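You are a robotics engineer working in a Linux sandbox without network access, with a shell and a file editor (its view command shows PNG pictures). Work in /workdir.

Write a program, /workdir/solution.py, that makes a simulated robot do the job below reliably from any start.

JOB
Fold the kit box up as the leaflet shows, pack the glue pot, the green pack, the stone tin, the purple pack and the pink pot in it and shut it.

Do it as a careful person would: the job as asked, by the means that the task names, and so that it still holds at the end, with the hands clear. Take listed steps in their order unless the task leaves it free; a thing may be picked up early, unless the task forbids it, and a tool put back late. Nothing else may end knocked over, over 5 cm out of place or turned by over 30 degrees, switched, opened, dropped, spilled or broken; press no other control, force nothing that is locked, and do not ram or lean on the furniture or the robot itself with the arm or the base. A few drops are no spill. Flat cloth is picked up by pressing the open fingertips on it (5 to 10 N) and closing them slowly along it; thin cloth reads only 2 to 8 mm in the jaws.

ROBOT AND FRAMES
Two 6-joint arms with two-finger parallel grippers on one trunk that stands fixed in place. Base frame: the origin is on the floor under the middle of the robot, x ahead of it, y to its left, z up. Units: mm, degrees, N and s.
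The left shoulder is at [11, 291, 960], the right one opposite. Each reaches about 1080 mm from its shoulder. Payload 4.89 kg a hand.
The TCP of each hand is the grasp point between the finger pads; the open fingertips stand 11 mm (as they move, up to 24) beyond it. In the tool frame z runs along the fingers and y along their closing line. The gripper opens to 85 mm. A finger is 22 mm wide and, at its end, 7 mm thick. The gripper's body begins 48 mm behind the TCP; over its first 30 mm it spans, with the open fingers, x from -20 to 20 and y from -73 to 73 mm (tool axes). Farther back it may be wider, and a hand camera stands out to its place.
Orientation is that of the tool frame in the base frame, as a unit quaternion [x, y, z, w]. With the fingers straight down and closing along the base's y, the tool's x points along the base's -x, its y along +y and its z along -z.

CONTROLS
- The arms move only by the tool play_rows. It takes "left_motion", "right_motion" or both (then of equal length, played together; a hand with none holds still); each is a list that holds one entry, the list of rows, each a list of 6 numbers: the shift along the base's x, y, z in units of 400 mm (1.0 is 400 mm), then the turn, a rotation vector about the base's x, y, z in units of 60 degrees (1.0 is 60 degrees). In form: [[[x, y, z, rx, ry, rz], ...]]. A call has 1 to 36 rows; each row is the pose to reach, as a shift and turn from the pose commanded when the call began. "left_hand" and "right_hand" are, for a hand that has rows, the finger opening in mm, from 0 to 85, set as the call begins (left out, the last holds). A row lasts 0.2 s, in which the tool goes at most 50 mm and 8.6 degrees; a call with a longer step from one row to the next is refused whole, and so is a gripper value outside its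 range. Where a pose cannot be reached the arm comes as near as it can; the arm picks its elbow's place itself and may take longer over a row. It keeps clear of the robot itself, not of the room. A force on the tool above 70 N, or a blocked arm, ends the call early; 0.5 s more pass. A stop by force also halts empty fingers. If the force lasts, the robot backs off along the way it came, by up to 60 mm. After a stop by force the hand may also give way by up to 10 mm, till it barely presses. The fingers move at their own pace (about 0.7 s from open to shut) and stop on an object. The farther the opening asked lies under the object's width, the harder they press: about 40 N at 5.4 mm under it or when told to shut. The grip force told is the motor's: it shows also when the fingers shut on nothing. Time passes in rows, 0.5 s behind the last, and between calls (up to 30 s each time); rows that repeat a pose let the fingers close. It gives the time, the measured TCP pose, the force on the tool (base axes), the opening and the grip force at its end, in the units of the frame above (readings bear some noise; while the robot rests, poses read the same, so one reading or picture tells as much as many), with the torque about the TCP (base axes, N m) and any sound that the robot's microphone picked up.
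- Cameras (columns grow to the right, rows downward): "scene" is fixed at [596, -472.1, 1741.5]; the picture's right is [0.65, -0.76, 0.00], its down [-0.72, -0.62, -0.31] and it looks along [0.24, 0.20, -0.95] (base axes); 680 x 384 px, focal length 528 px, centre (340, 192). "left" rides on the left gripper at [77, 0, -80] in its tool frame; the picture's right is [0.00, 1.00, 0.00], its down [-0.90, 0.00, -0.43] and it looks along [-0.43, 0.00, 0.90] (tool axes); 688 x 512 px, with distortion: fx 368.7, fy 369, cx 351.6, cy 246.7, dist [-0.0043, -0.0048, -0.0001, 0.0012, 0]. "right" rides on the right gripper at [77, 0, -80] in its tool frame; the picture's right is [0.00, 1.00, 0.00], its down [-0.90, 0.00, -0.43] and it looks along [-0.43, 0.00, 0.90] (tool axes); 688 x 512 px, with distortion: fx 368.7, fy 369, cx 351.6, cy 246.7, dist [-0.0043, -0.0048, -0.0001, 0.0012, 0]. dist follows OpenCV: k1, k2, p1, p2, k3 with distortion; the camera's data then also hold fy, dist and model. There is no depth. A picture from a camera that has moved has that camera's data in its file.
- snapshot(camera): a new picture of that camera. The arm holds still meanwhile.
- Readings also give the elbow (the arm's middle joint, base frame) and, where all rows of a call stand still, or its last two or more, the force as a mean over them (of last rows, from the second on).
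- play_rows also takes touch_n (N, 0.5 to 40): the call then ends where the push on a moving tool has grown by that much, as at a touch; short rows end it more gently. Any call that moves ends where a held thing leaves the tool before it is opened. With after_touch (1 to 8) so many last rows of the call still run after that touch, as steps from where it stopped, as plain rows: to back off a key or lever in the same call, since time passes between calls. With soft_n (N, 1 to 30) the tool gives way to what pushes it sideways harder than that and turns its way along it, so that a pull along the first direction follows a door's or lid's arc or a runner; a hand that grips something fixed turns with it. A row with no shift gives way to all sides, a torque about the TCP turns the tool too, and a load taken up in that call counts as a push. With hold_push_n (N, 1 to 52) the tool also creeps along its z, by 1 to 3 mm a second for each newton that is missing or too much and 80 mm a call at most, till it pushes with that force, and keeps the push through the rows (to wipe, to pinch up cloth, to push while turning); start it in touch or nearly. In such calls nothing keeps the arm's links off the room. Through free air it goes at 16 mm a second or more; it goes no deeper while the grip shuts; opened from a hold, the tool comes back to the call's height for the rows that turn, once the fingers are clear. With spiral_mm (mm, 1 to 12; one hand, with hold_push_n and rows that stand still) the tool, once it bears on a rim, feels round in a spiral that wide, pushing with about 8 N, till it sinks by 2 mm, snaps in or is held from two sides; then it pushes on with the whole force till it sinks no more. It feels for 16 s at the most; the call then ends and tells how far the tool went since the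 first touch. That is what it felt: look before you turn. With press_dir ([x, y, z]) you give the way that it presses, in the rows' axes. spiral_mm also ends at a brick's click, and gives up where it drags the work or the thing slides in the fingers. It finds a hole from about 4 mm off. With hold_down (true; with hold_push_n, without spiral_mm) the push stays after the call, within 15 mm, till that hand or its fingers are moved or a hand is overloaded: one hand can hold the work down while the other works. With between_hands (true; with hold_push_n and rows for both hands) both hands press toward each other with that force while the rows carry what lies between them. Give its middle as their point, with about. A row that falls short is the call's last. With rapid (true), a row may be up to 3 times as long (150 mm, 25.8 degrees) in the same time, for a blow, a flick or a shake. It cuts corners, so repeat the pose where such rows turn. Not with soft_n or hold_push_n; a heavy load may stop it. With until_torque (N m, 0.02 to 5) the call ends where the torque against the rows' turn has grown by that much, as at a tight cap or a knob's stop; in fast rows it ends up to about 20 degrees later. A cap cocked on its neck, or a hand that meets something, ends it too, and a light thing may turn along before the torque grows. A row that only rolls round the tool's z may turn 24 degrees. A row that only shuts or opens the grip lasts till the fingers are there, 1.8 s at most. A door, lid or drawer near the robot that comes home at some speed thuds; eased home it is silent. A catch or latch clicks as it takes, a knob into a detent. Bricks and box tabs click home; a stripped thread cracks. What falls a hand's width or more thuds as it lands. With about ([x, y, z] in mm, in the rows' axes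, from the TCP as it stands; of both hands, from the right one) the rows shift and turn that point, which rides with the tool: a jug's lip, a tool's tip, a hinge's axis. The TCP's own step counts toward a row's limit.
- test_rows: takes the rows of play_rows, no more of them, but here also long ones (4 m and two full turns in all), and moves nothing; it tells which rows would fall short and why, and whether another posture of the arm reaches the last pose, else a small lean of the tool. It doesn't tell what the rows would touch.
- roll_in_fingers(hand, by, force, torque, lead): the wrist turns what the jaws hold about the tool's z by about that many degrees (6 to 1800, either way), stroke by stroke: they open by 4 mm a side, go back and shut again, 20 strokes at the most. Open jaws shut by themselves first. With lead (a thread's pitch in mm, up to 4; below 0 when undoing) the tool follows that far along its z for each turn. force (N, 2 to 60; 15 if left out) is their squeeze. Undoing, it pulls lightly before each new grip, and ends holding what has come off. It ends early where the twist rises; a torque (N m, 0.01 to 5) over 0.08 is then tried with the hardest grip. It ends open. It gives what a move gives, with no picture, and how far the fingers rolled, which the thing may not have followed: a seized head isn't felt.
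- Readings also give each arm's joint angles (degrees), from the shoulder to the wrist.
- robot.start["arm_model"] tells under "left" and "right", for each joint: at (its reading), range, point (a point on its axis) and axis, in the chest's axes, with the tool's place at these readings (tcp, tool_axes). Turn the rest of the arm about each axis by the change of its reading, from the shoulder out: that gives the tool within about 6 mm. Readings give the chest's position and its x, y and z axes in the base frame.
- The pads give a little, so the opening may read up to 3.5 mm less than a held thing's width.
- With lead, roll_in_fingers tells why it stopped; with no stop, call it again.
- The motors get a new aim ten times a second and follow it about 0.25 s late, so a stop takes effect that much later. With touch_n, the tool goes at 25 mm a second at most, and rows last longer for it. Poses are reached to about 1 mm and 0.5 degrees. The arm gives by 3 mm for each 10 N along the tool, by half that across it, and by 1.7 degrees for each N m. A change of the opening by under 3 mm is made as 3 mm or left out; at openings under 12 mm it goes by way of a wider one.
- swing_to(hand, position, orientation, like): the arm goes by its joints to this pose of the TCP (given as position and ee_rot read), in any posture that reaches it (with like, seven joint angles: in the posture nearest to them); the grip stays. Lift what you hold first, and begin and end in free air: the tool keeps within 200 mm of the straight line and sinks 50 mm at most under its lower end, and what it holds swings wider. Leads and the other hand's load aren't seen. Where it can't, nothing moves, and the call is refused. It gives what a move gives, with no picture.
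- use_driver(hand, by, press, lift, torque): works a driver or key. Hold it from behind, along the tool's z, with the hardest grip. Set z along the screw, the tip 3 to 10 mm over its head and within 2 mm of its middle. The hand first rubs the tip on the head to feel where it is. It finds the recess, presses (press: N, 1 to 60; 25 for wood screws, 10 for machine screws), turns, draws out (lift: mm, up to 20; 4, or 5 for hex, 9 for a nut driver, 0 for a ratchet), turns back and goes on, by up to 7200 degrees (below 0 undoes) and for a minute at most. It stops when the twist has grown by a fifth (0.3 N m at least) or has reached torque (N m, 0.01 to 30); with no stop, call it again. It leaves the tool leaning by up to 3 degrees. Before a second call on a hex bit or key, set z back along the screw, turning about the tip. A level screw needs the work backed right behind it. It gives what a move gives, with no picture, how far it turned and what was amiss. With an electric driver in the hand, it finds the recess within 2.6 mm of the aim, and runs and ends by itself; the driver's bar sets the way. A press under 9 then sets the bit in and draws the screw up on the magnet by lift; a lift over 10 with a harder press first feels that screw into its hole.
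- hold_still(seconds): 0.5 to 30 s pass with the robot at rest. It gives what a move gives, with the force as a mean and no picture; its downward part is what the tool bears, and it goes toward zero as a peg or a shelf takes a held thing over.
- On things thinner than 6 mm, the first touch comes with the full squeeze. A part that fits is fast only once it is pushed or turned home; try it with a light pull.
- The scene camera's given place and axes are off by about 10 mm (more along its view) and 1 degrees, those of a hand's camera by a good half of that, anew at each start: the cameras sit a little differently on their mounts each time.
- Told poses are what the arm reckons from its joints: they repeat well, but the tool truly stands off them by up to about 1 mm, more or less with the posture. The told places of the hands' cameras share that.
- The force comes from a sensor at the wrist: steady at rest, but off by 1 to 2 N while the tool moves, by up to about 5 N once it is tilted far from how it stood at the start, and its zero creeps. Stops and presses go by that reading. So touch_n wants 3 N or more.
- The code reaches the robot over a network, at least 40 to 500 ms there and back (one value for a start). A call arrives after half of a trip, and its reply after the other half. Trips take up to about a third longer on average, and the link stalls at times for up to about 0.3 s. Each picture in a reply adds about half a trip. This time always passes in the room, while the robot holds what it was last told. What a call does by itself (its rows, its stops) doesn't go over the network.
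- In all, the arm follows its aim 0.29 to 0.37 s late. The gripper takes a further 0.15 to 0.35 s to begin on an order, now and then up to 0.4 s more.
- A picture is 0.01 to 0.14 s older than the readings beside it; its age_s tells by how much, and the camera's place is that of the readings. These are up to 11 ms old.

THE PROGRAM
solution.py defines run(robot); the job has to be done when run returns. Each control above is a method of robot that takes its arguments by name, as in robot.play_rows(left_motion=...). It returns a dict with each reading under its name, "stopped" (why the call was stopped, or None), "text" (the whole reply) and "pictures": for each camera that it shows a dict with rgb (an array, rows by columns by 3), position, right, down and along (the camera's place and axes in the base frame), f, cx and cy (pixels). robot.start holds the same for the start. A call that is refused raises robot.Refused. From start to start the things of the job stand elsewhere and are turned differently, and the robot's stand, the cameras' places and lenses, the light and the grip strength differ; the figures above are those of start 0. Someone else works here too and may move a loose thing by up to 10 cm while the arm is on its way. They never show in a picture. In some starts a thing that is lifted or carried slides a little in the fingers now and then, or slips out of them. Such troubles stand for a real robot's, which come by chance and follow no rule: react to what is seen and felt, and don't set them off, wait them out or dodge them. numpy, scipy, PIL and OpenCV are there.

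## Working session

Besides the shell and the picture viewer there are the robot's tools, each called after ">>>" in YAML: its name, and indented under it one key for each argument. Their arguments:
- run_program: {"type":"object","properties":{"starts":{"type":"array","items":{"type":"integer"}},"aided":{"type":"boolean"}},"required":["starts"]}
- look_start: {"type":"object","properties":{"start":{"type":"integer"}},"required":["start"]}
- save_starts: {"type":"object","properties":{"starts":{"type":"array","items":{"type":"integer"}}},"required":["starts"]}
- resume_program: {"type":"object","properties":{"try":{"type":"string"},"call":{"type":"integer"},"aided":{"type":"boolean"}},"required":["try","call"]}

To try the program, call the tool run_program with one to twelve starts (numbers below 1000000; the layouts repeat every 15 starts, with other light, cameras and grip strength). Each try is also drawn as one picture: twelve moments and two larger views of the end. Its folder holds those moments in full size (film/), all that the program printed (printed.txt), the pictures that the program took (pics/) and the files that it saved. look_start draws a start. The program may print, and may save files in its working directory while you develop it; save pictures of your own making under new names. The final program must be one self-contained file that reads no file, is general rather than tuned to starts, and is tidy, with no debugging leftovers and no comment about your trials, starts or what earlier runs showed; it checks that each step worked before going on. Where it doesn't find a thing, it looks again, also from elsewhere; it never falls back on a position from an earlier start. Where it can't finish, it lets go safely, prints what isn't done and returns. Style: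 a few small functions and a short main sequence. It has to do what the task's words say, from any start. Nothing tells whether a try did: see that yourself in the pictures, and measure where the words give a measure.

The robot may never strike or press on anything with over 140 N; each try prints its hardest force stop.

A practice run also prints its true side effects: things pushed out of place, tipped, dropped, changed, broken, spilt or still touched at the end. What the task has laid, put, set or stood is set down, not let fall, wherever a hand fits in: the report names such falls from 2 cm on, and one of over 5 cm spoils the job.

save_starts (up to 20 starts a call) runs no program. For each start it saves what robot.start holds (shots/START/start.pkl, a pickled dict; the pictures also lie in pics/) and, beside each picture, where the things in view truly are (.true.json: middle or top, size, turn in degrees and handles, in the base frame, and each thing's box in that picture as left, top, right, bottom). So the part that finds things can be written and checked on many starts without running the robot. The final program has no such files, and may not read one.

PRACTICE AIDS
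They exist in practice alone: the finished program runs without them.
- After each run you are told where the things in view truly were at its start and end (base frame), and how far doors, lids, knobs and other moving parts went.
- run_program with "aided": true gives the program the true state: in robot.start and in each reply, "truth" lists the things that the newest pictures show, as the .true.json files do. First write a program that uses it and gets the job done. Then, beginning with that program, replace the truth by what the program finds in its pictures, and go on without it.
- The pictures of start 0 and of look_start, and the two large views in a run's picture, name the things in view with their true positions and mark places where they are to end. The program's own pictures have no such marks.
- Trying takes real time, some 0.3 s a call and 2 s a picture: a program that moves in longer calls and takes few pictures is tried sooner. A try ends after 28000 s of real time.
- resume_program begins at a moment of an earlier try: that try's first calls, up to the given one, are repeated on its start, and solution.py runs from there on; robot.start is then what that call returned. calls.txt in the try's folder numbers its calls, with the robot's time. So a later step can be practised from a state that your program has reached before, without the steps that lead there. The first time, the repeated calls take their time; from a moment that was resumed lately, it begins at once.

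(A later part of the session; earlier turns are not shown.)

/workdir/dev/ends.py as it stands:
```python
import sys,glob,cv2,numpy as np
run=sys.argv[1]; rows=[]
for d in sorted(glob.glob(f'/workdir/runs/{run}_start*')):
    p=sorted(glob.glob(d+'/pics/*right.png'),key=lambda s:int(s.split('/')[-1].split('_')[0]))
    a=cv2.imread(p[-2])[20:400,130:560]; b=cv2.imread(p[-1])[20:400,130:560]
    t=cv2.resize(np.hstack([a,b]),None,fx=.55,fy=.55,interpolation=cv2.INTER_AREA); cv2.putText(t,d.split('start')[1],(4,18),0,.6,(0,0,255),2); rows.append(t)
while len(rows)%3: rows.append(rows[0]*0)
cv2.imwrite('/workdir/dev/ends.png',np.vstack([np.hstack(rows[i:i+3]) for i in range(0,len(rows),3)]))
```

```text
truly, at the end (base frame, mm): kit box middle [702.0, -48.0, 741.0], turned -179.0 degrees; glue pot middle [647.0, -48.0, 759.0], turned -155.0 degrees; kit box inside top [702.0, -49.0, 742.0], turned -179.0 degrees; stone tin middle [699.0, -99.0, 752.0], turned -73.0 degrees; pink pot middle [697.0, -3.0, 756.0], turned 93.0 degrees; kit box lid middle [702.0, -53.0, 791.0], turned to 92.8 degrees (shut 90.0, open 0.0); kit box right lid wing middle [621.0, -51.0, 771.0], turned to 95.3 degrees (shut 90.0, open 0.0); kit box right back ear middle [645.0, -126.0, 768.0], turned to 89.5 degrees (shut 90.0, open 0.0); kit box right side middle [615.0, -49.0, 768.0], turned to 89.4 degrees (shut 90.0, open 0.0); kit box back wall middle [703.0, -129.0, 768.0], turned to 88.9 degrees (shut 90.0, open 0.0); kit box wall top middle [701.0, 30.0, 794.0], turned to 83.8 degrees (shut 90.0, open 0.0); kit box right front ear middle [644.0, 29.0, 768.0], turned to 89.6 degrees (shut 90.0, open 0.0); kit box left back ear middle [760.0, -125.0, 768.0], turned to 89.6 degrees (shut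 90.0, open 0.0); kit box lid flap middle [701.0, 23.0, 767.0], turned to 87.2 degrees (shut 90.0, open 0.0); kit box inner wall middle [701.0, 27.0, 769.0], turned to 95.3 degrees (shut 90.0, open 0.0); kit box front wall middle [701.0, 33.0, 768.0], turned to 89.5 degrees (shut 90.0, open 0.0)
truly, parts that move: kit box right lid wing turns from 90 (shut) to 0 (open) degrees: 0 at the start, 0 to 160.9 on the way, 95.3 at the end; kit box right front ear turns from 90 (shut) to 0 (open) degrees: -0 at the start, -54.9 to 140.5 on the way, 89.6 at the end; kit box inner wall turns from 90 (shut) to 0 (open) degrees: -0 at the start, -0 to 141.1 on the way, 95.3 at the end; kit box right back ear turns from 90 (shut) to 0 (open) degrees: 0 at the start, -54.9 to 143.9 on the way, 89.5 at the end; kit box wall top turns from 90 (shut) to 0 (open) degrees: -0 at the start, -0 to 84.5 on the way, 83.8 at the end; kit box front wall turns from 90 (shut) to 0 (open) degrees: -0 at the start, -0.1 to 90.5 on the way, 89.5 at the end; kit box right side turns from 90 (shut) to 0 (open) degrees: -0 at the start, -0.1 to 154.7 on the way, 89.4 at the end; kit box lid turns from 90 (shut) to 0 (open) degrees: 0 at the start, -1.2 to 92.8 on the way, 92.8 at the end
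Done: raise the far side
Done: raise the near side
Done: fold the back ears in
Done: fold the front ears in
Done: crease the inner wall
Done: raise the front wall
Done: lock the front wall
Done: fold the lid's flap
Done: fold the far wing
Done: fold the near wing
Done: raise the back wall
Trouble in the step 'pack the glue pot': it is not in the fingers
Done: pack the glue pot
Done: pack the green pack
Done: pack the stone tin
Done: pack the purple pack
Done: pack the pink pot
Done: shut the lid

start 98: the program ran to its end; ended at 1332 s after 528 calls; force stops 0; side effects: none; picture: runs/048_start98/film.png
truly, at the start (base frame, mm): kit box middle [770.0, -181.0, 741.0], turned -179.0 degrees; glue pot middle [998.0, -252.0, 756.0], turned -6.0 degrees; kit box inside top [770.0, -183.0, 742.0], turned -179.0 degrees; green pack middle [976.0, -12.0, 750.0], turned -26.0 degrees; stone tin middle [972.0, -166.0, 750.0], turned -90.0 degrees; purple pack middle [991.0, -424.0, 751.0], turned -84.0 degrees; pink pot middle [924.0, -481.0, 753.0], turned 131.0 degrees; brown tray middle [730.0, 153.0, 751.0], turned -90.0 degrees; kit box right front ear middle [656.0, -77.0, 741.0], turned to -0.0 degrees (shut 90.0, open 0.0); kit box inner wall middle [767.0, -16.0, 741.0], turned to -0.0 degrees (shut 90.0, open 0.0); kit box wall top middle [767.0, -45.0, 741.0], turned to -0.0 degrees (shut 90.0, open 0.0); kit box front wall middle [768.0, -74.0, 741.0], turned to -0.0 degrees (shut 90.0, open 0.0); kit box right side middle [658.0, -184.0, 741.0], turned to -0.0 degrees (shut 90.0, open 0.0); ring stand middle [757.0, 296.0, 763.0], turned 0.0 degrees; kit box left front ear middle [880.0, -72.0, 741.0], turned to -0.0 degrees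 (shut 90.0, open 0.0); kit box right back ear middle [661.0, -290.0, 741.0], turned to 0.0 degrees (shut 90.0, open 0.0)
truly, at the end (base frame, mm): kit box middle [702.0, -48.0, 741.0], turned -179.0 degrees; glue pot middle [648.0, -49.0, 759.0], turned -6.0 degrees; kit box inside top [702.0, -50.0, 742.0], turned -179.0 degrees; green pack middle [699.0, -50.0, 752.0], turned 1.0 degrees; kit box lid middle [702.0, -54.0, 792.0], turned to 93.1 degrees (shut 90.0, open 0.0); kit box right lid wing middle [622.0, -52.0, 771.0], turned to 96.0 degrees (shut 90.0, open 0.0); kit box right back ear middle [646.0, -127.0, 768.0], turned to 89.5 degrees (shut 90.0, open 0.0); kit box right side middle [616.0, -49.0, 768.0], turned to 89.4 degrees (shut 90.0, open 0.0); kit box back wall middle [703.0, -130.0, 768.0], turned to 88.6 degrees (shut 90.0, open 0.0); kit box wall top middle [701.0, 30.0, 794.0], turned to 84.1 degrees (shut 90.0, open 0.0); kit box right front ear middle [644.0, 29.0, 768.0], turned to 89.6 degrees (shut 90.0, open 0.0); kit box left back ear middle [761.0, -125.0, 768.0], turned to 89.5 degrees (shut 90.0, open 0.0); kit box lid flap middle [702.0, 23.0, 767.0], turned to 86.9 degrees (shut 90.0, open 0.0); kit box inner wall middle [701.0, 26.0, 768.0], turned to 95.1 degrees (shut 90.0, open 0.0); kit box front wall middle [701.0, 33.0, 768.0], turned to 89.5 degrees (shut 90.0, open 0.0); kit box left lid wing middle [782.0, -50.0, 771.0], turned to 96.9 degrees (shut 90.0, open 0.0)
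truly, parts that move: kit box right front ear turns from 90 (shut) to 0 (open) degrees: -0 at the start, -53 to 141.9 on the way, 89.6 at the end; kit box inner wall turns from 90 (shut) to 0 (open) degrees: -0 at the start, -0 to 141.5 on the way, 95.1 at the end; kit box wall top turns from 90 (shut) to 0 (open) degrees: -0 at the start, -0 to 84.5 on the way, 84.1 at the end; kit box front wall turns from 90 (shut) to 0 (open) degrees: -0 at the start, -0.1 to 90.5 on the way, 89.5 at the end; kit box right side turns from 90 (shut) to 0 (open) degrees: -0 at the start, -0 to 154.2 on the way, 89.4 at the end; kit box left front ear turns from 90 (shut) to 0 (open) degrees: -0 at the start, -42.5 to 139 on the way, 89.6 at the end; kit box right back ear turns from 90 (shut) to 0 (open) degrees: 0 at the start, -52.9 to 142.2 on the way, 89.5 at the end; kit box right lid wing turns from 90 (shut) to 0 (open) degrees: 0 at the start, 0 to 162 on the way, 96 at the end
Done: move the green pack to a better place
Done: move the purple pack to a better place
Trouble in the step 'move the pink pot to a better place': it is not in the fingers
Done: move the pink pot to a better place
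Done: raise the far side
Done: raise the near side
Done: fold the back ears in
Done: fold the front ears in
Done: crease the inner wall
Done: raise the front wall
Done: lock the front wall
Done: fold the lid's flap
Done: fold the far wing
Done: fold the near wing
Done: raise the back wall
Done: pack the glue pot
Done: pack the green pack
Done: pack the stone tin
Done: pack the purple pack
Done: pack the pink pot
Done: shut the lid

start 99: the program ran to its end; ended at 1248 s after 459 calls; force stops 0; side effects: none; picture: runs/048_start99/film.png
truly, at the start (base frame, mm): kit box middle [743.0, -200.0, 741.0], turned -159.0 degrees; glue pot middle [953.0, -80.0, 756.0], turned 100.0 degrees; kit box inside top [743.0, -202.0, 742.0], turned -159.0 degrees; green pack middle [991.0, -169.0, 750.0], turned 55.0 degrees; stone tin middle [988.0, -246.0, 750.0], turned -73.0 degrees; purple pack middle [977.0, -320.0, 751.0], turned -82.0 degrees; pink pot middle [980.0, -442.0, 753.0], turned 96.0 degrees; brown tray middle [730.0, 153.0, 751.0], turned -90.0 degrees; kit box inner wall middle [683.0, -47.0, 741.0], turned to -0.0 degrees (shut 90.0, open 0.0); kit box wall top middle [693.0, -74.0, 741.0], turned to -0.0 degrees (shut 90.0, open 0.0); kit box front wall middle [704.0, -101.0, 741.0], turned to -0.0 degrees (shut 90.0, open 0.0); kit box left front ear middle [809.0, -60.0, 741.0], turned to -0.0 degrees (shut 90.0, open 0.0); kit box right front ear middle [599.0, -142.0, 741.0], turned to -0.0 degrees (shut 90.0, open 0.0); ring stand middle [757.0, 296.0, 763.0], turned 0.0 degrees; kit box right back ear middle [677.0, -340.0, 741.0], turned to 0.0 degrees (shut 90.0, open 0.0); kit box right side middle [638.0, -241.0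, 741.0], turned to 0.0 degrees (shut 90.0, open 0.0)
truly, at the end (base frame, mm): kit box middle [706.0, -51.0, 741.0], turned -178.0 degrees; glue pot middle [652.0, -52.0, 759.0], turned 102.0 degrees; kit box inside top [706.0, -52.0, 742.0], turned -178.0 degrees; purple pack middle [756.0, -49.0, 753.0], turned -88.0 degrees; kit box lid middle [706.0, -57.0, 792.0], turned to 93.8 degrees (shut 90.0, open 0.0); kit box right lid wing middle [626.0, -56.0, 771.0], turned to 94.4 degrees (shut 90.0, open 0.0); kit box right back ear middle [651.0, -130.0, 768.0], turned to 89.5 degrees (shut 90.0, open 0.0); kit box right side middle [620.0, -53.0, 768.0], turned to 89.5 degrees (shut 90.0, open 0.0); kit box back wall middle [708.0, -132.0, 768.0], turned to 87.8 degrees (shut 90.0, open 0.0); kit box wall top middle [704.0, 27.0, 794.0], turned to 84.0 degrees (shut 90.0, open 0.0); kit box right front ear middle [647.0, 26.0, 768.0], turned to 89.6 degrees (shut 90.0, open 0.0); kit box lid flap middle [704.0, 20.0, 768.0], turned to 86.1 degrees (shut 90.0, open 0.0); kit box left back ear middle [766.0, -127.0, 768.0], turned to 89.5 degrees (shut 90.0, open 0.0); kit box inner wall middle [704.0, 24.0, 768.0], turned to 95.2 degrees (shut 90.0, open 0.0); kit box front wall middle [704.0, 30.0, 768.0], turned to 89.5 degrees (shut 90.0, open 0.0); kit box left lid wing middle [786.0, -52.0, 771.0], turned to 96.9 degrees (shut 90.0, open 0.0)
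truly, parts that move: kit box inner wall turns from 90 (shut) to 0 (open) degrees: -0 at the start, -0 to 140.8 on the way, 95.2 at the end; kit box wall top turns from 90 (shut) to 0 (open) degrees: -0 at the start, -0 to 85.5 on the way, 84 at the end; kit box front wall turns from 90 (shut) to 0 (open) degrees: -0 at the start, -0 to 90.6 on the way, 89.5 at the end; kit box left front ear turns from 90 (shut) to 0 (open) degrees: -0 at the start, -47.8 to 138 on the way, 89.6 at the end; kit box right front ear turns from 90 (shut) to 0 (open) degrees: -0 at the start, -39 to 140 on the way, 89.6 at the end; kit box right back ear turns from 90 (shut) to 0 (open) degrees: 0 at the start, -39 to 143 on the way, 89.5 at the end; kit box right side turns from 90 (shut) to 0 (open) degrees: 0 at the start, 0 to 150.7 on the way, 89.5 at the end; kit box right lid wing turns from 90 (shut) to 0 (open) degrees: 0 at the start, 0 to 159.5 on the way, 94.4 at the end
Done: move the green pack to a better place
Done: raise the far side
Done: raise the near side
Done: fold the back ears in
Done: fold the front ears in
Done: crease the inner wall
Done: raise the front wall
Done: lock the front wall
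Done: fold the lid's flap
Done: fold the far wing
Done: fold the near wing
Done: raise the back wall
Done: pack the glue pot
Done: pack the green pack
Done: pack the stone tin
Done: pack the purple pack
Done: pack the pink pot
Done: shut the lid

start 100: the program ran to its end; ended at 1228 s after 520 calls; force stops 0; side effects: none; picture: runs/048_start100/film.png
truly, at the start (base frame, mm): kit box middle [777.0, -263.0, 741.0], turned -158.0 degrees; glue pot middle [941.0, -4.0, 756.0], turned 103.0 degrees; kit box inside top [777.0, -264.0, 742.0], turned -158.0 degrees; green pack middle [992.0, -283.0, 750.0], turned 76.0 degrees; stone tin middle [821.0, -39.0, 750.0], turned -67.0 degrees; purple pack middle [975.0, -107.0, 751.0], turned 5.0 degrees; pink pot middle [1002.0, -207.0, 753.0], turned 132.0 degrees; brown tray middle [730.0, 153.0, 751.0], turned -90.0 degrees; ring stand middle [757.0, 296.0, 763.0], turned 0.0 degrees; kit box right front ear middle [633.0, -206.0, 741.0], turned to -0.0 degrees (shut 90.0, open 0.0); kit box right side middle [672.0, -305.0, 741.0], turned to -0.0 degrees (shut 90.0, open 0.0); velvet middle [966.0, 172.0, 760.0], its own corners [[885.0, 180.0, 741.0], [944.0, 119.0, 740.0], [1021.0, 137.0, 762.0], [939.0, 241.0, 740.0]], 21% lying open; kit box right back ear middle [713.0, -403.0, 741.0], turned to 0.0 degrees (shut 90.0, open 0.0); kit box front wall middle [737.0, -163.0, 741.0], turned to -0.0 degrees (shut 90.0, open 0.0); kit box wall top middle [726.0, -136.0, 741.0], turned to -0.0 degrees (shut 90.0, open 0.0); kit box inner wall middle [715.0, -110.0, 741.0], turned to -0.0 degrees (shut 90.0, open 0.0)
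truly, at the end (base frame, mm): kit box middle [701.0, -48.0, 741.0], turned -180.0 degrees; kit box inside top [701.0, -49.0, 742.0], turned -180.0 degrees; stone tin middle [698.0, -99.0, 752.0], turned -156.0 degrees; purple pack middle [751.0, -47.0, 753.0], turned 1.0 degrees; pink pot middle [697.0, -2.0, 756.0], turned -137.0 degrees; kit box lid middle [701.0, -52.0, 791.0], turned to 92.1 degrees (shut 90.0, open 0.0); kit box right lid wing middle [622.0, -50.0, 771.0], turned to 97.2 degrees (shut 90.0, open 0.0); kit box right back ear middle [644.0, -126.0, 768.0], turned to 89.6 degrees (shut 90.0, open 0.0); kit box right side middle [615.0, -48.0, 768.0], turned to 89.4 degrees (shut 90.0, open 0.0); kit box back wall middle [702.0, -128.0, 768.0], turned to 90.0 degrees (shut 90.0, open 0.0); kit box wall top middle [701.0, 31.0, 794.0], turned to 88.0 degrees (shut 90.0, open 0.0); kit box right front ear middle [644.0, 30.0, 768.0], turned to 89.6 degrees (shut 90.0, open 0.0); kit box inner wall middle [701.0, 27.0, 768.0], turned to 91.2 degrees (shut 90.0, open 0.0); kit box lid flap middle [701.0, 24.0, 766.0], turned to 88.1 degrees (shut 90.0, open 0.0); kit box front wall middle [701.0, 33.0, 768.0], turned to 89.5 degrees (shut 90.0, open 0.0); kit box left side middle [788.0, -47.0, 768.0], turned to 89.4 degrees (shut 90.0, open 0.0)
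truly, parts that move: kit box right front ear turns from 90 (shut) to 0 (open) degrees: -0 at the start, -45.9 to 140.6 on the way, 89.6 at the end; kit box right side turns from 90 (shut) to 0 (open) degrees: -0 at the start, -0 to 152.3 on the way, 89.4 at the end; kit box right back ear turns from 90 (shut) to 0 (open) degrees: 0 at the start, -45.8 to 144.6 on the way, 89.6 at the end; kit box front wall turns from 90 (shut) to 0 (open) degrees: -0 at the start, -0 to 90.5 on the way, 89.5 at the end; kit box wall top turns from 90 (shut) to 0 (open) degrees: -0 at the start, -0 to 89.7 on the way, 88 at the end; kit box inner wall turns from 90 (shut) to 0 (open) degrees: -0 at the start, -0 to 141.2 on the way, 91.2 at the end; kit box back wall turns from 90 (shut) to 0 (open) degrees: -0 at the start, -1.2 to 90.5 on the way, 90 at the end; kit box left front ear turns from 90 (shut) to 0 (open) degrees: -0 at the start, -52.6 to 137.5 on the way, 89.6 at the end
Done: move the stone tin to a better place
Done: move the glue pot to a better place
Done: move the purple pack to a better place
Done: move the pink pot to a better place
Done: raise the far side
Done: raise the near side
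Done: fold the back ears in
Done: fold the front ears in
Done: crease the inner wall
Done: raise the front wall
Done: lock the front wall
Done: fold the lid's flap
Done: fold the far wing
Done: fold the near wing
Done: raise the back wall
Done: pack the glue pot
Done: pack the green pack
Done: pack the stone tin
Done: pack the purple pack
Done: pack the pink pot
Done: shut the lid

start 101: the program ran to its end; ended at 1233 s after 511 calls; force stops 0; side effects: none; picture: runs/048_start101/film.png
truly, at the start (base frame, mm): kit box middle [781.0, -190.0, 741.0], turned 163.0 degrees; glue pot middle [1008.0, -57.0, 756.0], turned -35.0 degrees; kit box inside top [780.0, -191.0, 742.0], turned 163.0 degrees; green pack middle [938.0, -13.0, 750.0], turned 102.0 degrees; stone tin middle [972.0, -220.0, 750.0], turned -118.0 degrees; purple pack middle [1023.0, -400.0, 751.0], turned 175.0 degrees; pink pot middle [956.0, -411.0, 753.0], turned 61.0 degrees; kit box right lid wing middle [621.0, -364.0, 741.0], turned to 0.0 degrees (shut 90.0, open 0.0); brown tray middle [730.0, 153.0, 751.0], turned -90.0 degrees; kit box right front ear middle [704.0, -55.0, 741.0], turned to -0.0 degrees (shut 90.0, open 0.0); kit box right back ear middle [642.0, -259.0, 741.0], turned to 0.0 degrees (shut 90.0, open 0.0); kit box lid flap middle [692.0, -484.0, 741.0], turned to 0.0 degrees (shut 90.0, open 0.0); kit box lid middle [720.0, -391.0, 741.0], turned to 0.0 degrees (shut 90.0, open 0.0); ring stand middle [757.0, 296.0, 763.0], turned 0.0 degrees; kit box right side middle [673.0, -157.0, 741.0], turned to -0.0 degrees (shut 90.0, open 0.0); kit box back wall middle [750.0, -292.0, 741.0], turned to -0.0 degrees (shut 90.0, open 0.0)
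truly, at the end (base frame, mm): kit box middle [703.0, -49.0, 741.0], turned -179.0 degrees; glue pot middle [648.0, -48.0, 759.0], turned -34.0 degrees; green pack middle [701.0, -49.0, 752.0], turned 91.0 degrees; kit box lid middle [703.0, -53.0, 791.0], turned to 91.8 degrees (shut 90.0, open 0.0); kit box right lid wing middle [623.0, -51.0, 771.0], turned to 96.3 degrees (shut 90.0, open 0.0); kit box right back ear middle [646.0, -127.0, 768.0], turned to 89.6 degrees (shut 90.0, open 0.0); kit box right side middle [616.0, -49.0, 768.0], turned to 89.4 degrees (shut 90.0, open 0.0); kit box back wall middle [704.0, -129.0, 768.0], turned to 90.0 degrees (shut 90.0, open 0.0); kit box wall top middle [702.0, 30.0, 794.0], turned to 83.4 degrees (shut 90.0, open 0.0); kit box right front ear middle [645.0, 29.0, 768.0], turned to 89.6 degrees (shut 90.0, open 0.0); kit box left back ear middle [762.0, -126.0, 768.0], turned to 89.6 degrees (shut 90.0, open 0.0); kit box inner wall middle [702.0, 26.0, 769.0], turned to 95.7 degrees (shut 90.0, open 0.0); kit box lid flap middle [702.0, 23.0, 767.0], turned to 88.4 degrees (shut 90.0, open 0.0); kit box front wall middle [702.0, 32.0, 768.0], turned to 89.5 degrees (shut 90.0, open 0.0); kit box left side middle [790.0, -48.0, 768.0], turned to 89.4 degrees (shut 90.0, open 0.0); kit box left front ear middle [759.0, 30.0, 768.0], turned to 89.6 degrees (shut 90.0, open 0.0)
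truly, parts that move: kit box right lid wing turns from 90 (shut) to 0 (open) degrees: 0 at the start, 0 to 162.4 on the way, 96.3 at the end; kit box right front ear turns from 90 (shut) to 0 (open) degrees: -0 at the start, -52 to 142.1 on the way, 89.6 at the end; kit box right back ear turns from 90 (shut) to 0 (open) degrees: 0 at the start, -51.9 to 144.4 on the way, 89.6 at the end; kit box lid flap turns from 90 (shut) to 0 (open) degrees: 0 at the start, 0 to 113.2 on the way, 88.4 at the end; kit box lid turns from 90 (shut) to 0 (open) degrees: 0 at the start, -1.4 to 91.8 on the way, 91.8 at the end; kit box right side turns from 90 (shut) to 0 (open) degrees: -0 at the start, -0 to 153.9 on the way, 89.4 at the end; kit box back wall turns from 90 (shut) to 0 (open) degrees: -0 at the start, -1.1 to 90.5 on the way, 90 at the end; kit box left lid wing turns from 90 (shut) to 0 (open) degrees: 0 at the start, 0 to 164.3 on the way, 97.5 at the end
Done: move the glue pot to a better place
Done: move the green pack to a better place
Done: raise the far side
Done: raise the near side
Done: fold the back ears in
Done: fold the front ears in
Done: crease the inner wall
Done: raise the front wall
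Done: lock the front wall
Done: fold the lid's flap
Done: fold the far wing
Done: fold the near wing
Done: raise the back wall
Done: pack the glue pot
Done: pack the green pack
Done: pack the stone tin
Done: pack the purple pack
Done: pack the pink pot
Done: shut the lid

start 102: the program ran to its end; ended at 1258 s after 498 calls; force stops 0; side effects: none; picture: runs/048_start102/film.png
truly, at the start (base frame, mm): kit box middle [774.0, -202.0, 741.0], turned 159.0 degrees; glue pot middle [964.0, -221.0, 756.0], turned -149.0 degrees; kit box inside top [774.0, -203.0, 742.0], turned 159.0 degrees; green pack middle [997.0, -68.0, 750.0], turned -80.0 degrees; stone tin middle [989.0, -142.0, 750.0], turned 18.0 degrees; purple pack middle [998.0, -382.0, 751.0], turned 4.0 degrees; pink pot middle [1014.0, -291.0, 753.0], turned 40.0 degrees; kit box right lid wing middle [602.0, -364.0, 741.0], turned to 0.0 degrees (shut 90.0, open 0.0); kit box lid flap middle [664.0, -489.0, 741.0], turned to 0.0 degrees (shut 90.0, open 0.0); kit box lid middle [699.0, -397.0, 741.0], turned to 0.0 degrees (shut 90.0, open 0.0); kit box right back ear middle [631.0, -261.0, 741.0], turned to 0.0 degrees (shut 90.0, open 0.0); brown tray middle [730.0, 153.0, 751.0], turned -90.0 degrees; kit box right front ear middle [708.0, -62.0, 741.0], turned to -0.0 degrees (shut 90.0, open 0.0); kit box back wall middle [736.0, -302.0, 741.0], turned to -0.0 degrees (shut 90.0, open 0.0); kit box left lid wing middle [794.0, -437.0, 741.0], turned to 0.0 degrees (shut 90.0, open 0.0); ring stand middle [757.0, 296.0, 763.0], turned 0.0 degrees
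truly, at the end (base frame, mm): kit box middle [703.0, -46.0, 741.0], turned -180.0 degrees; kit box inside top [703.0, -47.0, 742.0], turned -180.0 degrees; green pack middle [701.0, -48.0, 752.0], turned -90.0 degrees; stone tin middle [699.0, -97.0, 752.0], turned -71.0 degrees; kit box lid middle [703.0, -51.0, 791.0], turned to 92.4 degrees (shut 90.0, open 0.0); kit box right lid wing middle [623.0, -49.0, 771.0], turned to 96.2 degrees (shut 90.0, open 0.0); kit box right back ear middle [646.0, -124.0, 768.0], turned to 89.6 degrees (shut 90.0, open 0.0); kit box right side middle [617.0, -47.0, 768.0], turned to 89.4 degrees (shut 90.0, open 0.0); kit box back wall middle [704.0, -127.0, 768.0], turned to 89.3 degrees (shut 90.0, open 0.0); kit box wall top middle [703.0, 32.0, 794.0], turned to 82.7 degrees (shut 90.0, open 0.0); kit box right front ear middle [645.0, 31.0, 768.0], turned to 89.6 degrees (shut 90.0, open 0.0); kit box left back ear middle [762.0, -123.0, 768.0], turned to 89.6 degrees (shut 90.0, open 0.0); kit box lid flap middle [703.0, 25.0, 767.0], turned to 87.7 degrees (shut 90.0, open 0.0); kit box inner wall middle [703.0, 29.0, 769.0], turned to 96.5 degrees (shut 90.0, open 0.0); kit box front wall middle [702.0, 35.0, 768.0], turned to 89.5 degrees (shut 90.0, open 0.0); kit box left side middle [790.0, -45.0, 768.0], turned to 89.4 degrees (shut 90.0, open 0.0)
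truly, parts that move: kit box right lid wing turns from 90 (shut) to 0 (open) degrees: 0 at the start, 0 to 162.7 on the way, 96.2 at the end; kit box lid flap turns from 90 (shut) to 0 (open) degrees: 0 at the start, 0 to 114.7 on the way, 87.7 at the end; kit box lid turns from 90 (shut) to 0 (open) degrees: 0 at the start, -1.2 to 92.4 on the way, 92.4 at the end; kit box right back ear turns from 90 (shut) to 0 (open) degrees: 0 at the start, -55.4 to 143.2 on the way, 89.6 at the end; kit box right front ear turns from 90 (shut) to 0 (open) degrees: -0 at the start, -55.4 to 143.8 on the way, 89.6 at the end; kit box back wall turns from 90 (shut) to 0 (open) degrees: -0 at the start, -1.1 to 90.5 on the way, 89.3 at the end; kit box left lid wing turns from 90 (shut) to 0 (open) degrees: 0 at the start, 0 to 164.9 on the way, 97.5 at the end; kit box right side turns from 90 (shut) to 0 (open) degrees: -0 at the start, -0 to 154.8 on the way, 89.4 at the end
Done: move the green pack to a better place
Trouble in the step 'move the stone tin to a better place': it is not in the fingers
Done: move the stone tin to a better place
Done: raise the far side
Done: raise the near side
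Done: fold the back ears in
Done: fold the front ears in
Done: crease the inner wall
Done: raise the front wall
Done: lock the front wall
Done: fold the lid's flap
Done: fold the far wing
Done: fold the near wing
Done: raise the back wall
Done: pack the glue pot
Done: pack the green pack
Done: pack the stone tin
Done: pack the purple pack
Done: pack the pink pot
Done: shut the lid

start 107: the program ran to its end; ended at 1132 s after 452 calls; force stops 0; side effects: none; picture: runs/048_start107/film.png
truly, at the start (base frame, mm): kit box middle [739.0, -256.0, 741.0], turned -168.0 degrees; glue pot middle [997.0, -195.0, 756.0], turned -175.0 degrees; kit box inside top [740.0, -257.0, 742.0], turned -168.0 degrees; green pack middle [911.0, -133.0, 750.0], turned -86.0 degrees; stone tin middle [928.0, -232.0, 750.0], turned 154.0 degrees; purple pack middle [977.0, -355.0, 751.0], turned 47.0 degrees; pink pot middle [965.0, -437.0, 753.0], turned -93.0 degrees; kit box right back ear middle [651.0, -383.0, 741.0], turned to 0.0 degrees (shut 90.0, open 0.0); kit box right side middle [629.0, -279.0, 741.0], turned to 0.0 degrees (shut 90.0, open 0.0); kit box right lid wing middle [683.0, -485.0, 741.0], turned to 0.0 degrees (shut 90.0, open 0.0); kit box inner wall middle [705.0, -95.0, 741.0], turned to -0.0 degrees (shut 90.0, open 0.0); brown tray middle [730.0, 103.0, 751.0], turned -90.0 degrees; kit box right front ear middle [607.0, -174.0, 741.0], turned to -0.0 degrees (shut 90.0, open 0.0); kit box wall top middle [711.0, -123.0, 741.0], turned to -0.0 degrees (shut 90.0, open 0.0); kit box front wall middle [717.0, -151.0, 741.0], turned to -0.0 degrees (shut 90.0, open 0.0); kit box back wall middle [762.0, -360.0, 741.0],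 turned to -0.0 degrees (shut 90.0, open 0.0)
truly, at the end (base frame, mm): kit box middle [701.0, -97.0, 741.0], turned -179.0 degrees; glue pot middle [646.0, -98.0, 759.0], turned 176.0 degrees; kit box inside top [701.0, -99.0, 742.0], turned -179.0 degrees; green pack middle [699.0, -99.0, 752.0], turned -89.0 degrees; purple pack middle [750.0, -98.0, 753.0], turned 91.0 degrees; pink pot middle [696.0, -52.0, 756.0], turned -3.0 degrees; kit box lid middle [701.0, -103.0, 791.0], turned to 93.5 degrees (shut 90.0, open 0.0); kit box right lid wing middle [620.0, -101.0, 771.0], turned to 94.6 degrees (shut 90.0, open 0.0); kit box right back ear middle [644.0, -176.0, 768.0], turned to 89.5 degrees (shut 90.0, open 0.0); kit box right side middle [615.0, -98.0, 768.0], turned to 89.5 degrees (shut 90.0, open 0.0); kit box back wall middle [702.0, -178.0, 768.0], turned to 88.4 degrees (shut 90.0, open 0.0); kit box wall top middle [700.0, -19.0, 794.0], turned to 83.5 degrees (shut 90.0, open 0.0); kit box right front ear middle [643.0, -20.0, 768.0], turned to 89.6 degrees (shut 90.0, open 0.0); kit box left back ear middle [760.0, -174.0, 768.0], turned to 89.5 degrees (shut 90.0, open 0.0); kit box inner wall middle [700.0, -22.0, 769.0], turned to 95.7 degrees (shut 90.0, open 0.0); kit box lid flap middle [700.0, -26.0, 767.0], turned to 86.4 degrees (shut 90.0, open 0.0)
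truly, parts that move: kit box right back ear turns from 90 (shut) to 0 (open) degrees: 0 at the start, -51.6 to 142.9 on the way, 89.5 at the end; kit box right side turns from 90 (shut) to 0 (open) degrees: 0 at the start, -0.1 to 153.8 on the way, 89.5 at the end; kit box right lid wing turns from 90 (shut) to 0 (open) degrees: 0 at the start, 0 to 160.1 on the way, 94.6 at the end; kit box inner wall turns from 90 (shut) to 0 (open) degrees: -0 at the start, -0 to 139.8 on the way, 95.7 at the end; kit box right front ear turns from 90 (shut) to 0 (open) degrees: -0 at the start, -51.7 to 141.3 on the way, 89.6 at the end; kit box wall top turns from 90 (shut) to 0 (open) degrees: -0 at the start, -0.1 to 84.9 on the way, 83.5 at the end; kit box front wall turns from 90 (shut) to 0 (open) degrees: -0 at the start, -0.1 to 90.5 on the way, 89.5 at the end; kit box back wall turns from 90 (shut) to 0 (open) degrees: -0 at the start, -1.1 to 90.5 on the way, 88.4 at the end
Done: raise the far side
Done: raise the near side
Done: fold the back ears in
Done: fold the front ears in
Done: crease the inner wall
Done: raise the front wall
Done: lock the front wall
Done: fold the lid's flap
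Done: fold the far wing
Done: fold the near wing
Done: raise the back wall
Done: pack the glue pot
Done: pack the green pack
Done: pack the stone tin
Done: pack the purple pack
Done: pack the pink pot
Done: shut the lid
```

```bash
cd /workdir; python3 dev/ends.py 048; cmp solution.py runs/048_start92/solution.py && cmp solution.py dev/kit.py && echo final-in-place; grep -c Trouble runs/046_start*/printed.txt runs/048_start*/printed.txt | grep -v ':0'; grep -nE "open\(|truth|import " solution.py
```

```text
final-in-place
runs/046_start81/printed.txt:1
runs/046_start82/printed.txt:2
runs/046_start83/printed.txt:1
runs/046_start85/printed.txt:2
runs/046_start87/printed.txt:1
runs/048_start102/printed.txt:1
runs/048_start95/printed.txt:1
runs/048_start97/printed.txt:1
runs/048_start98/printed.txt:1
6:import re
7:from collections import namedtuple
8:from itertools import product
10:import cv2
11:import numpy as np
12:from scipy.optimize import least_squares
13:from scipy.spatial.transform import Rotation as Rot
```

View /workdir/dev/ends.png

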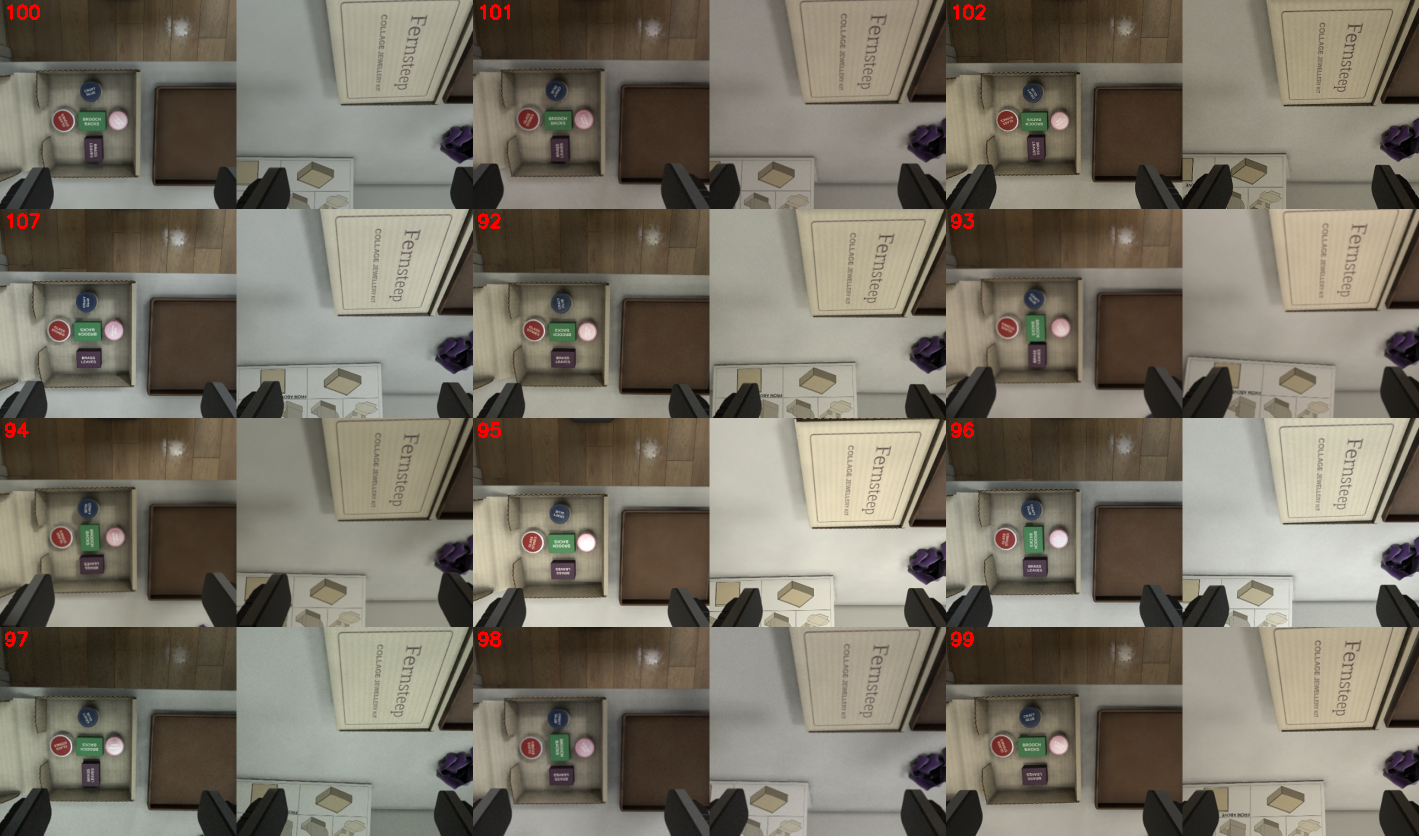

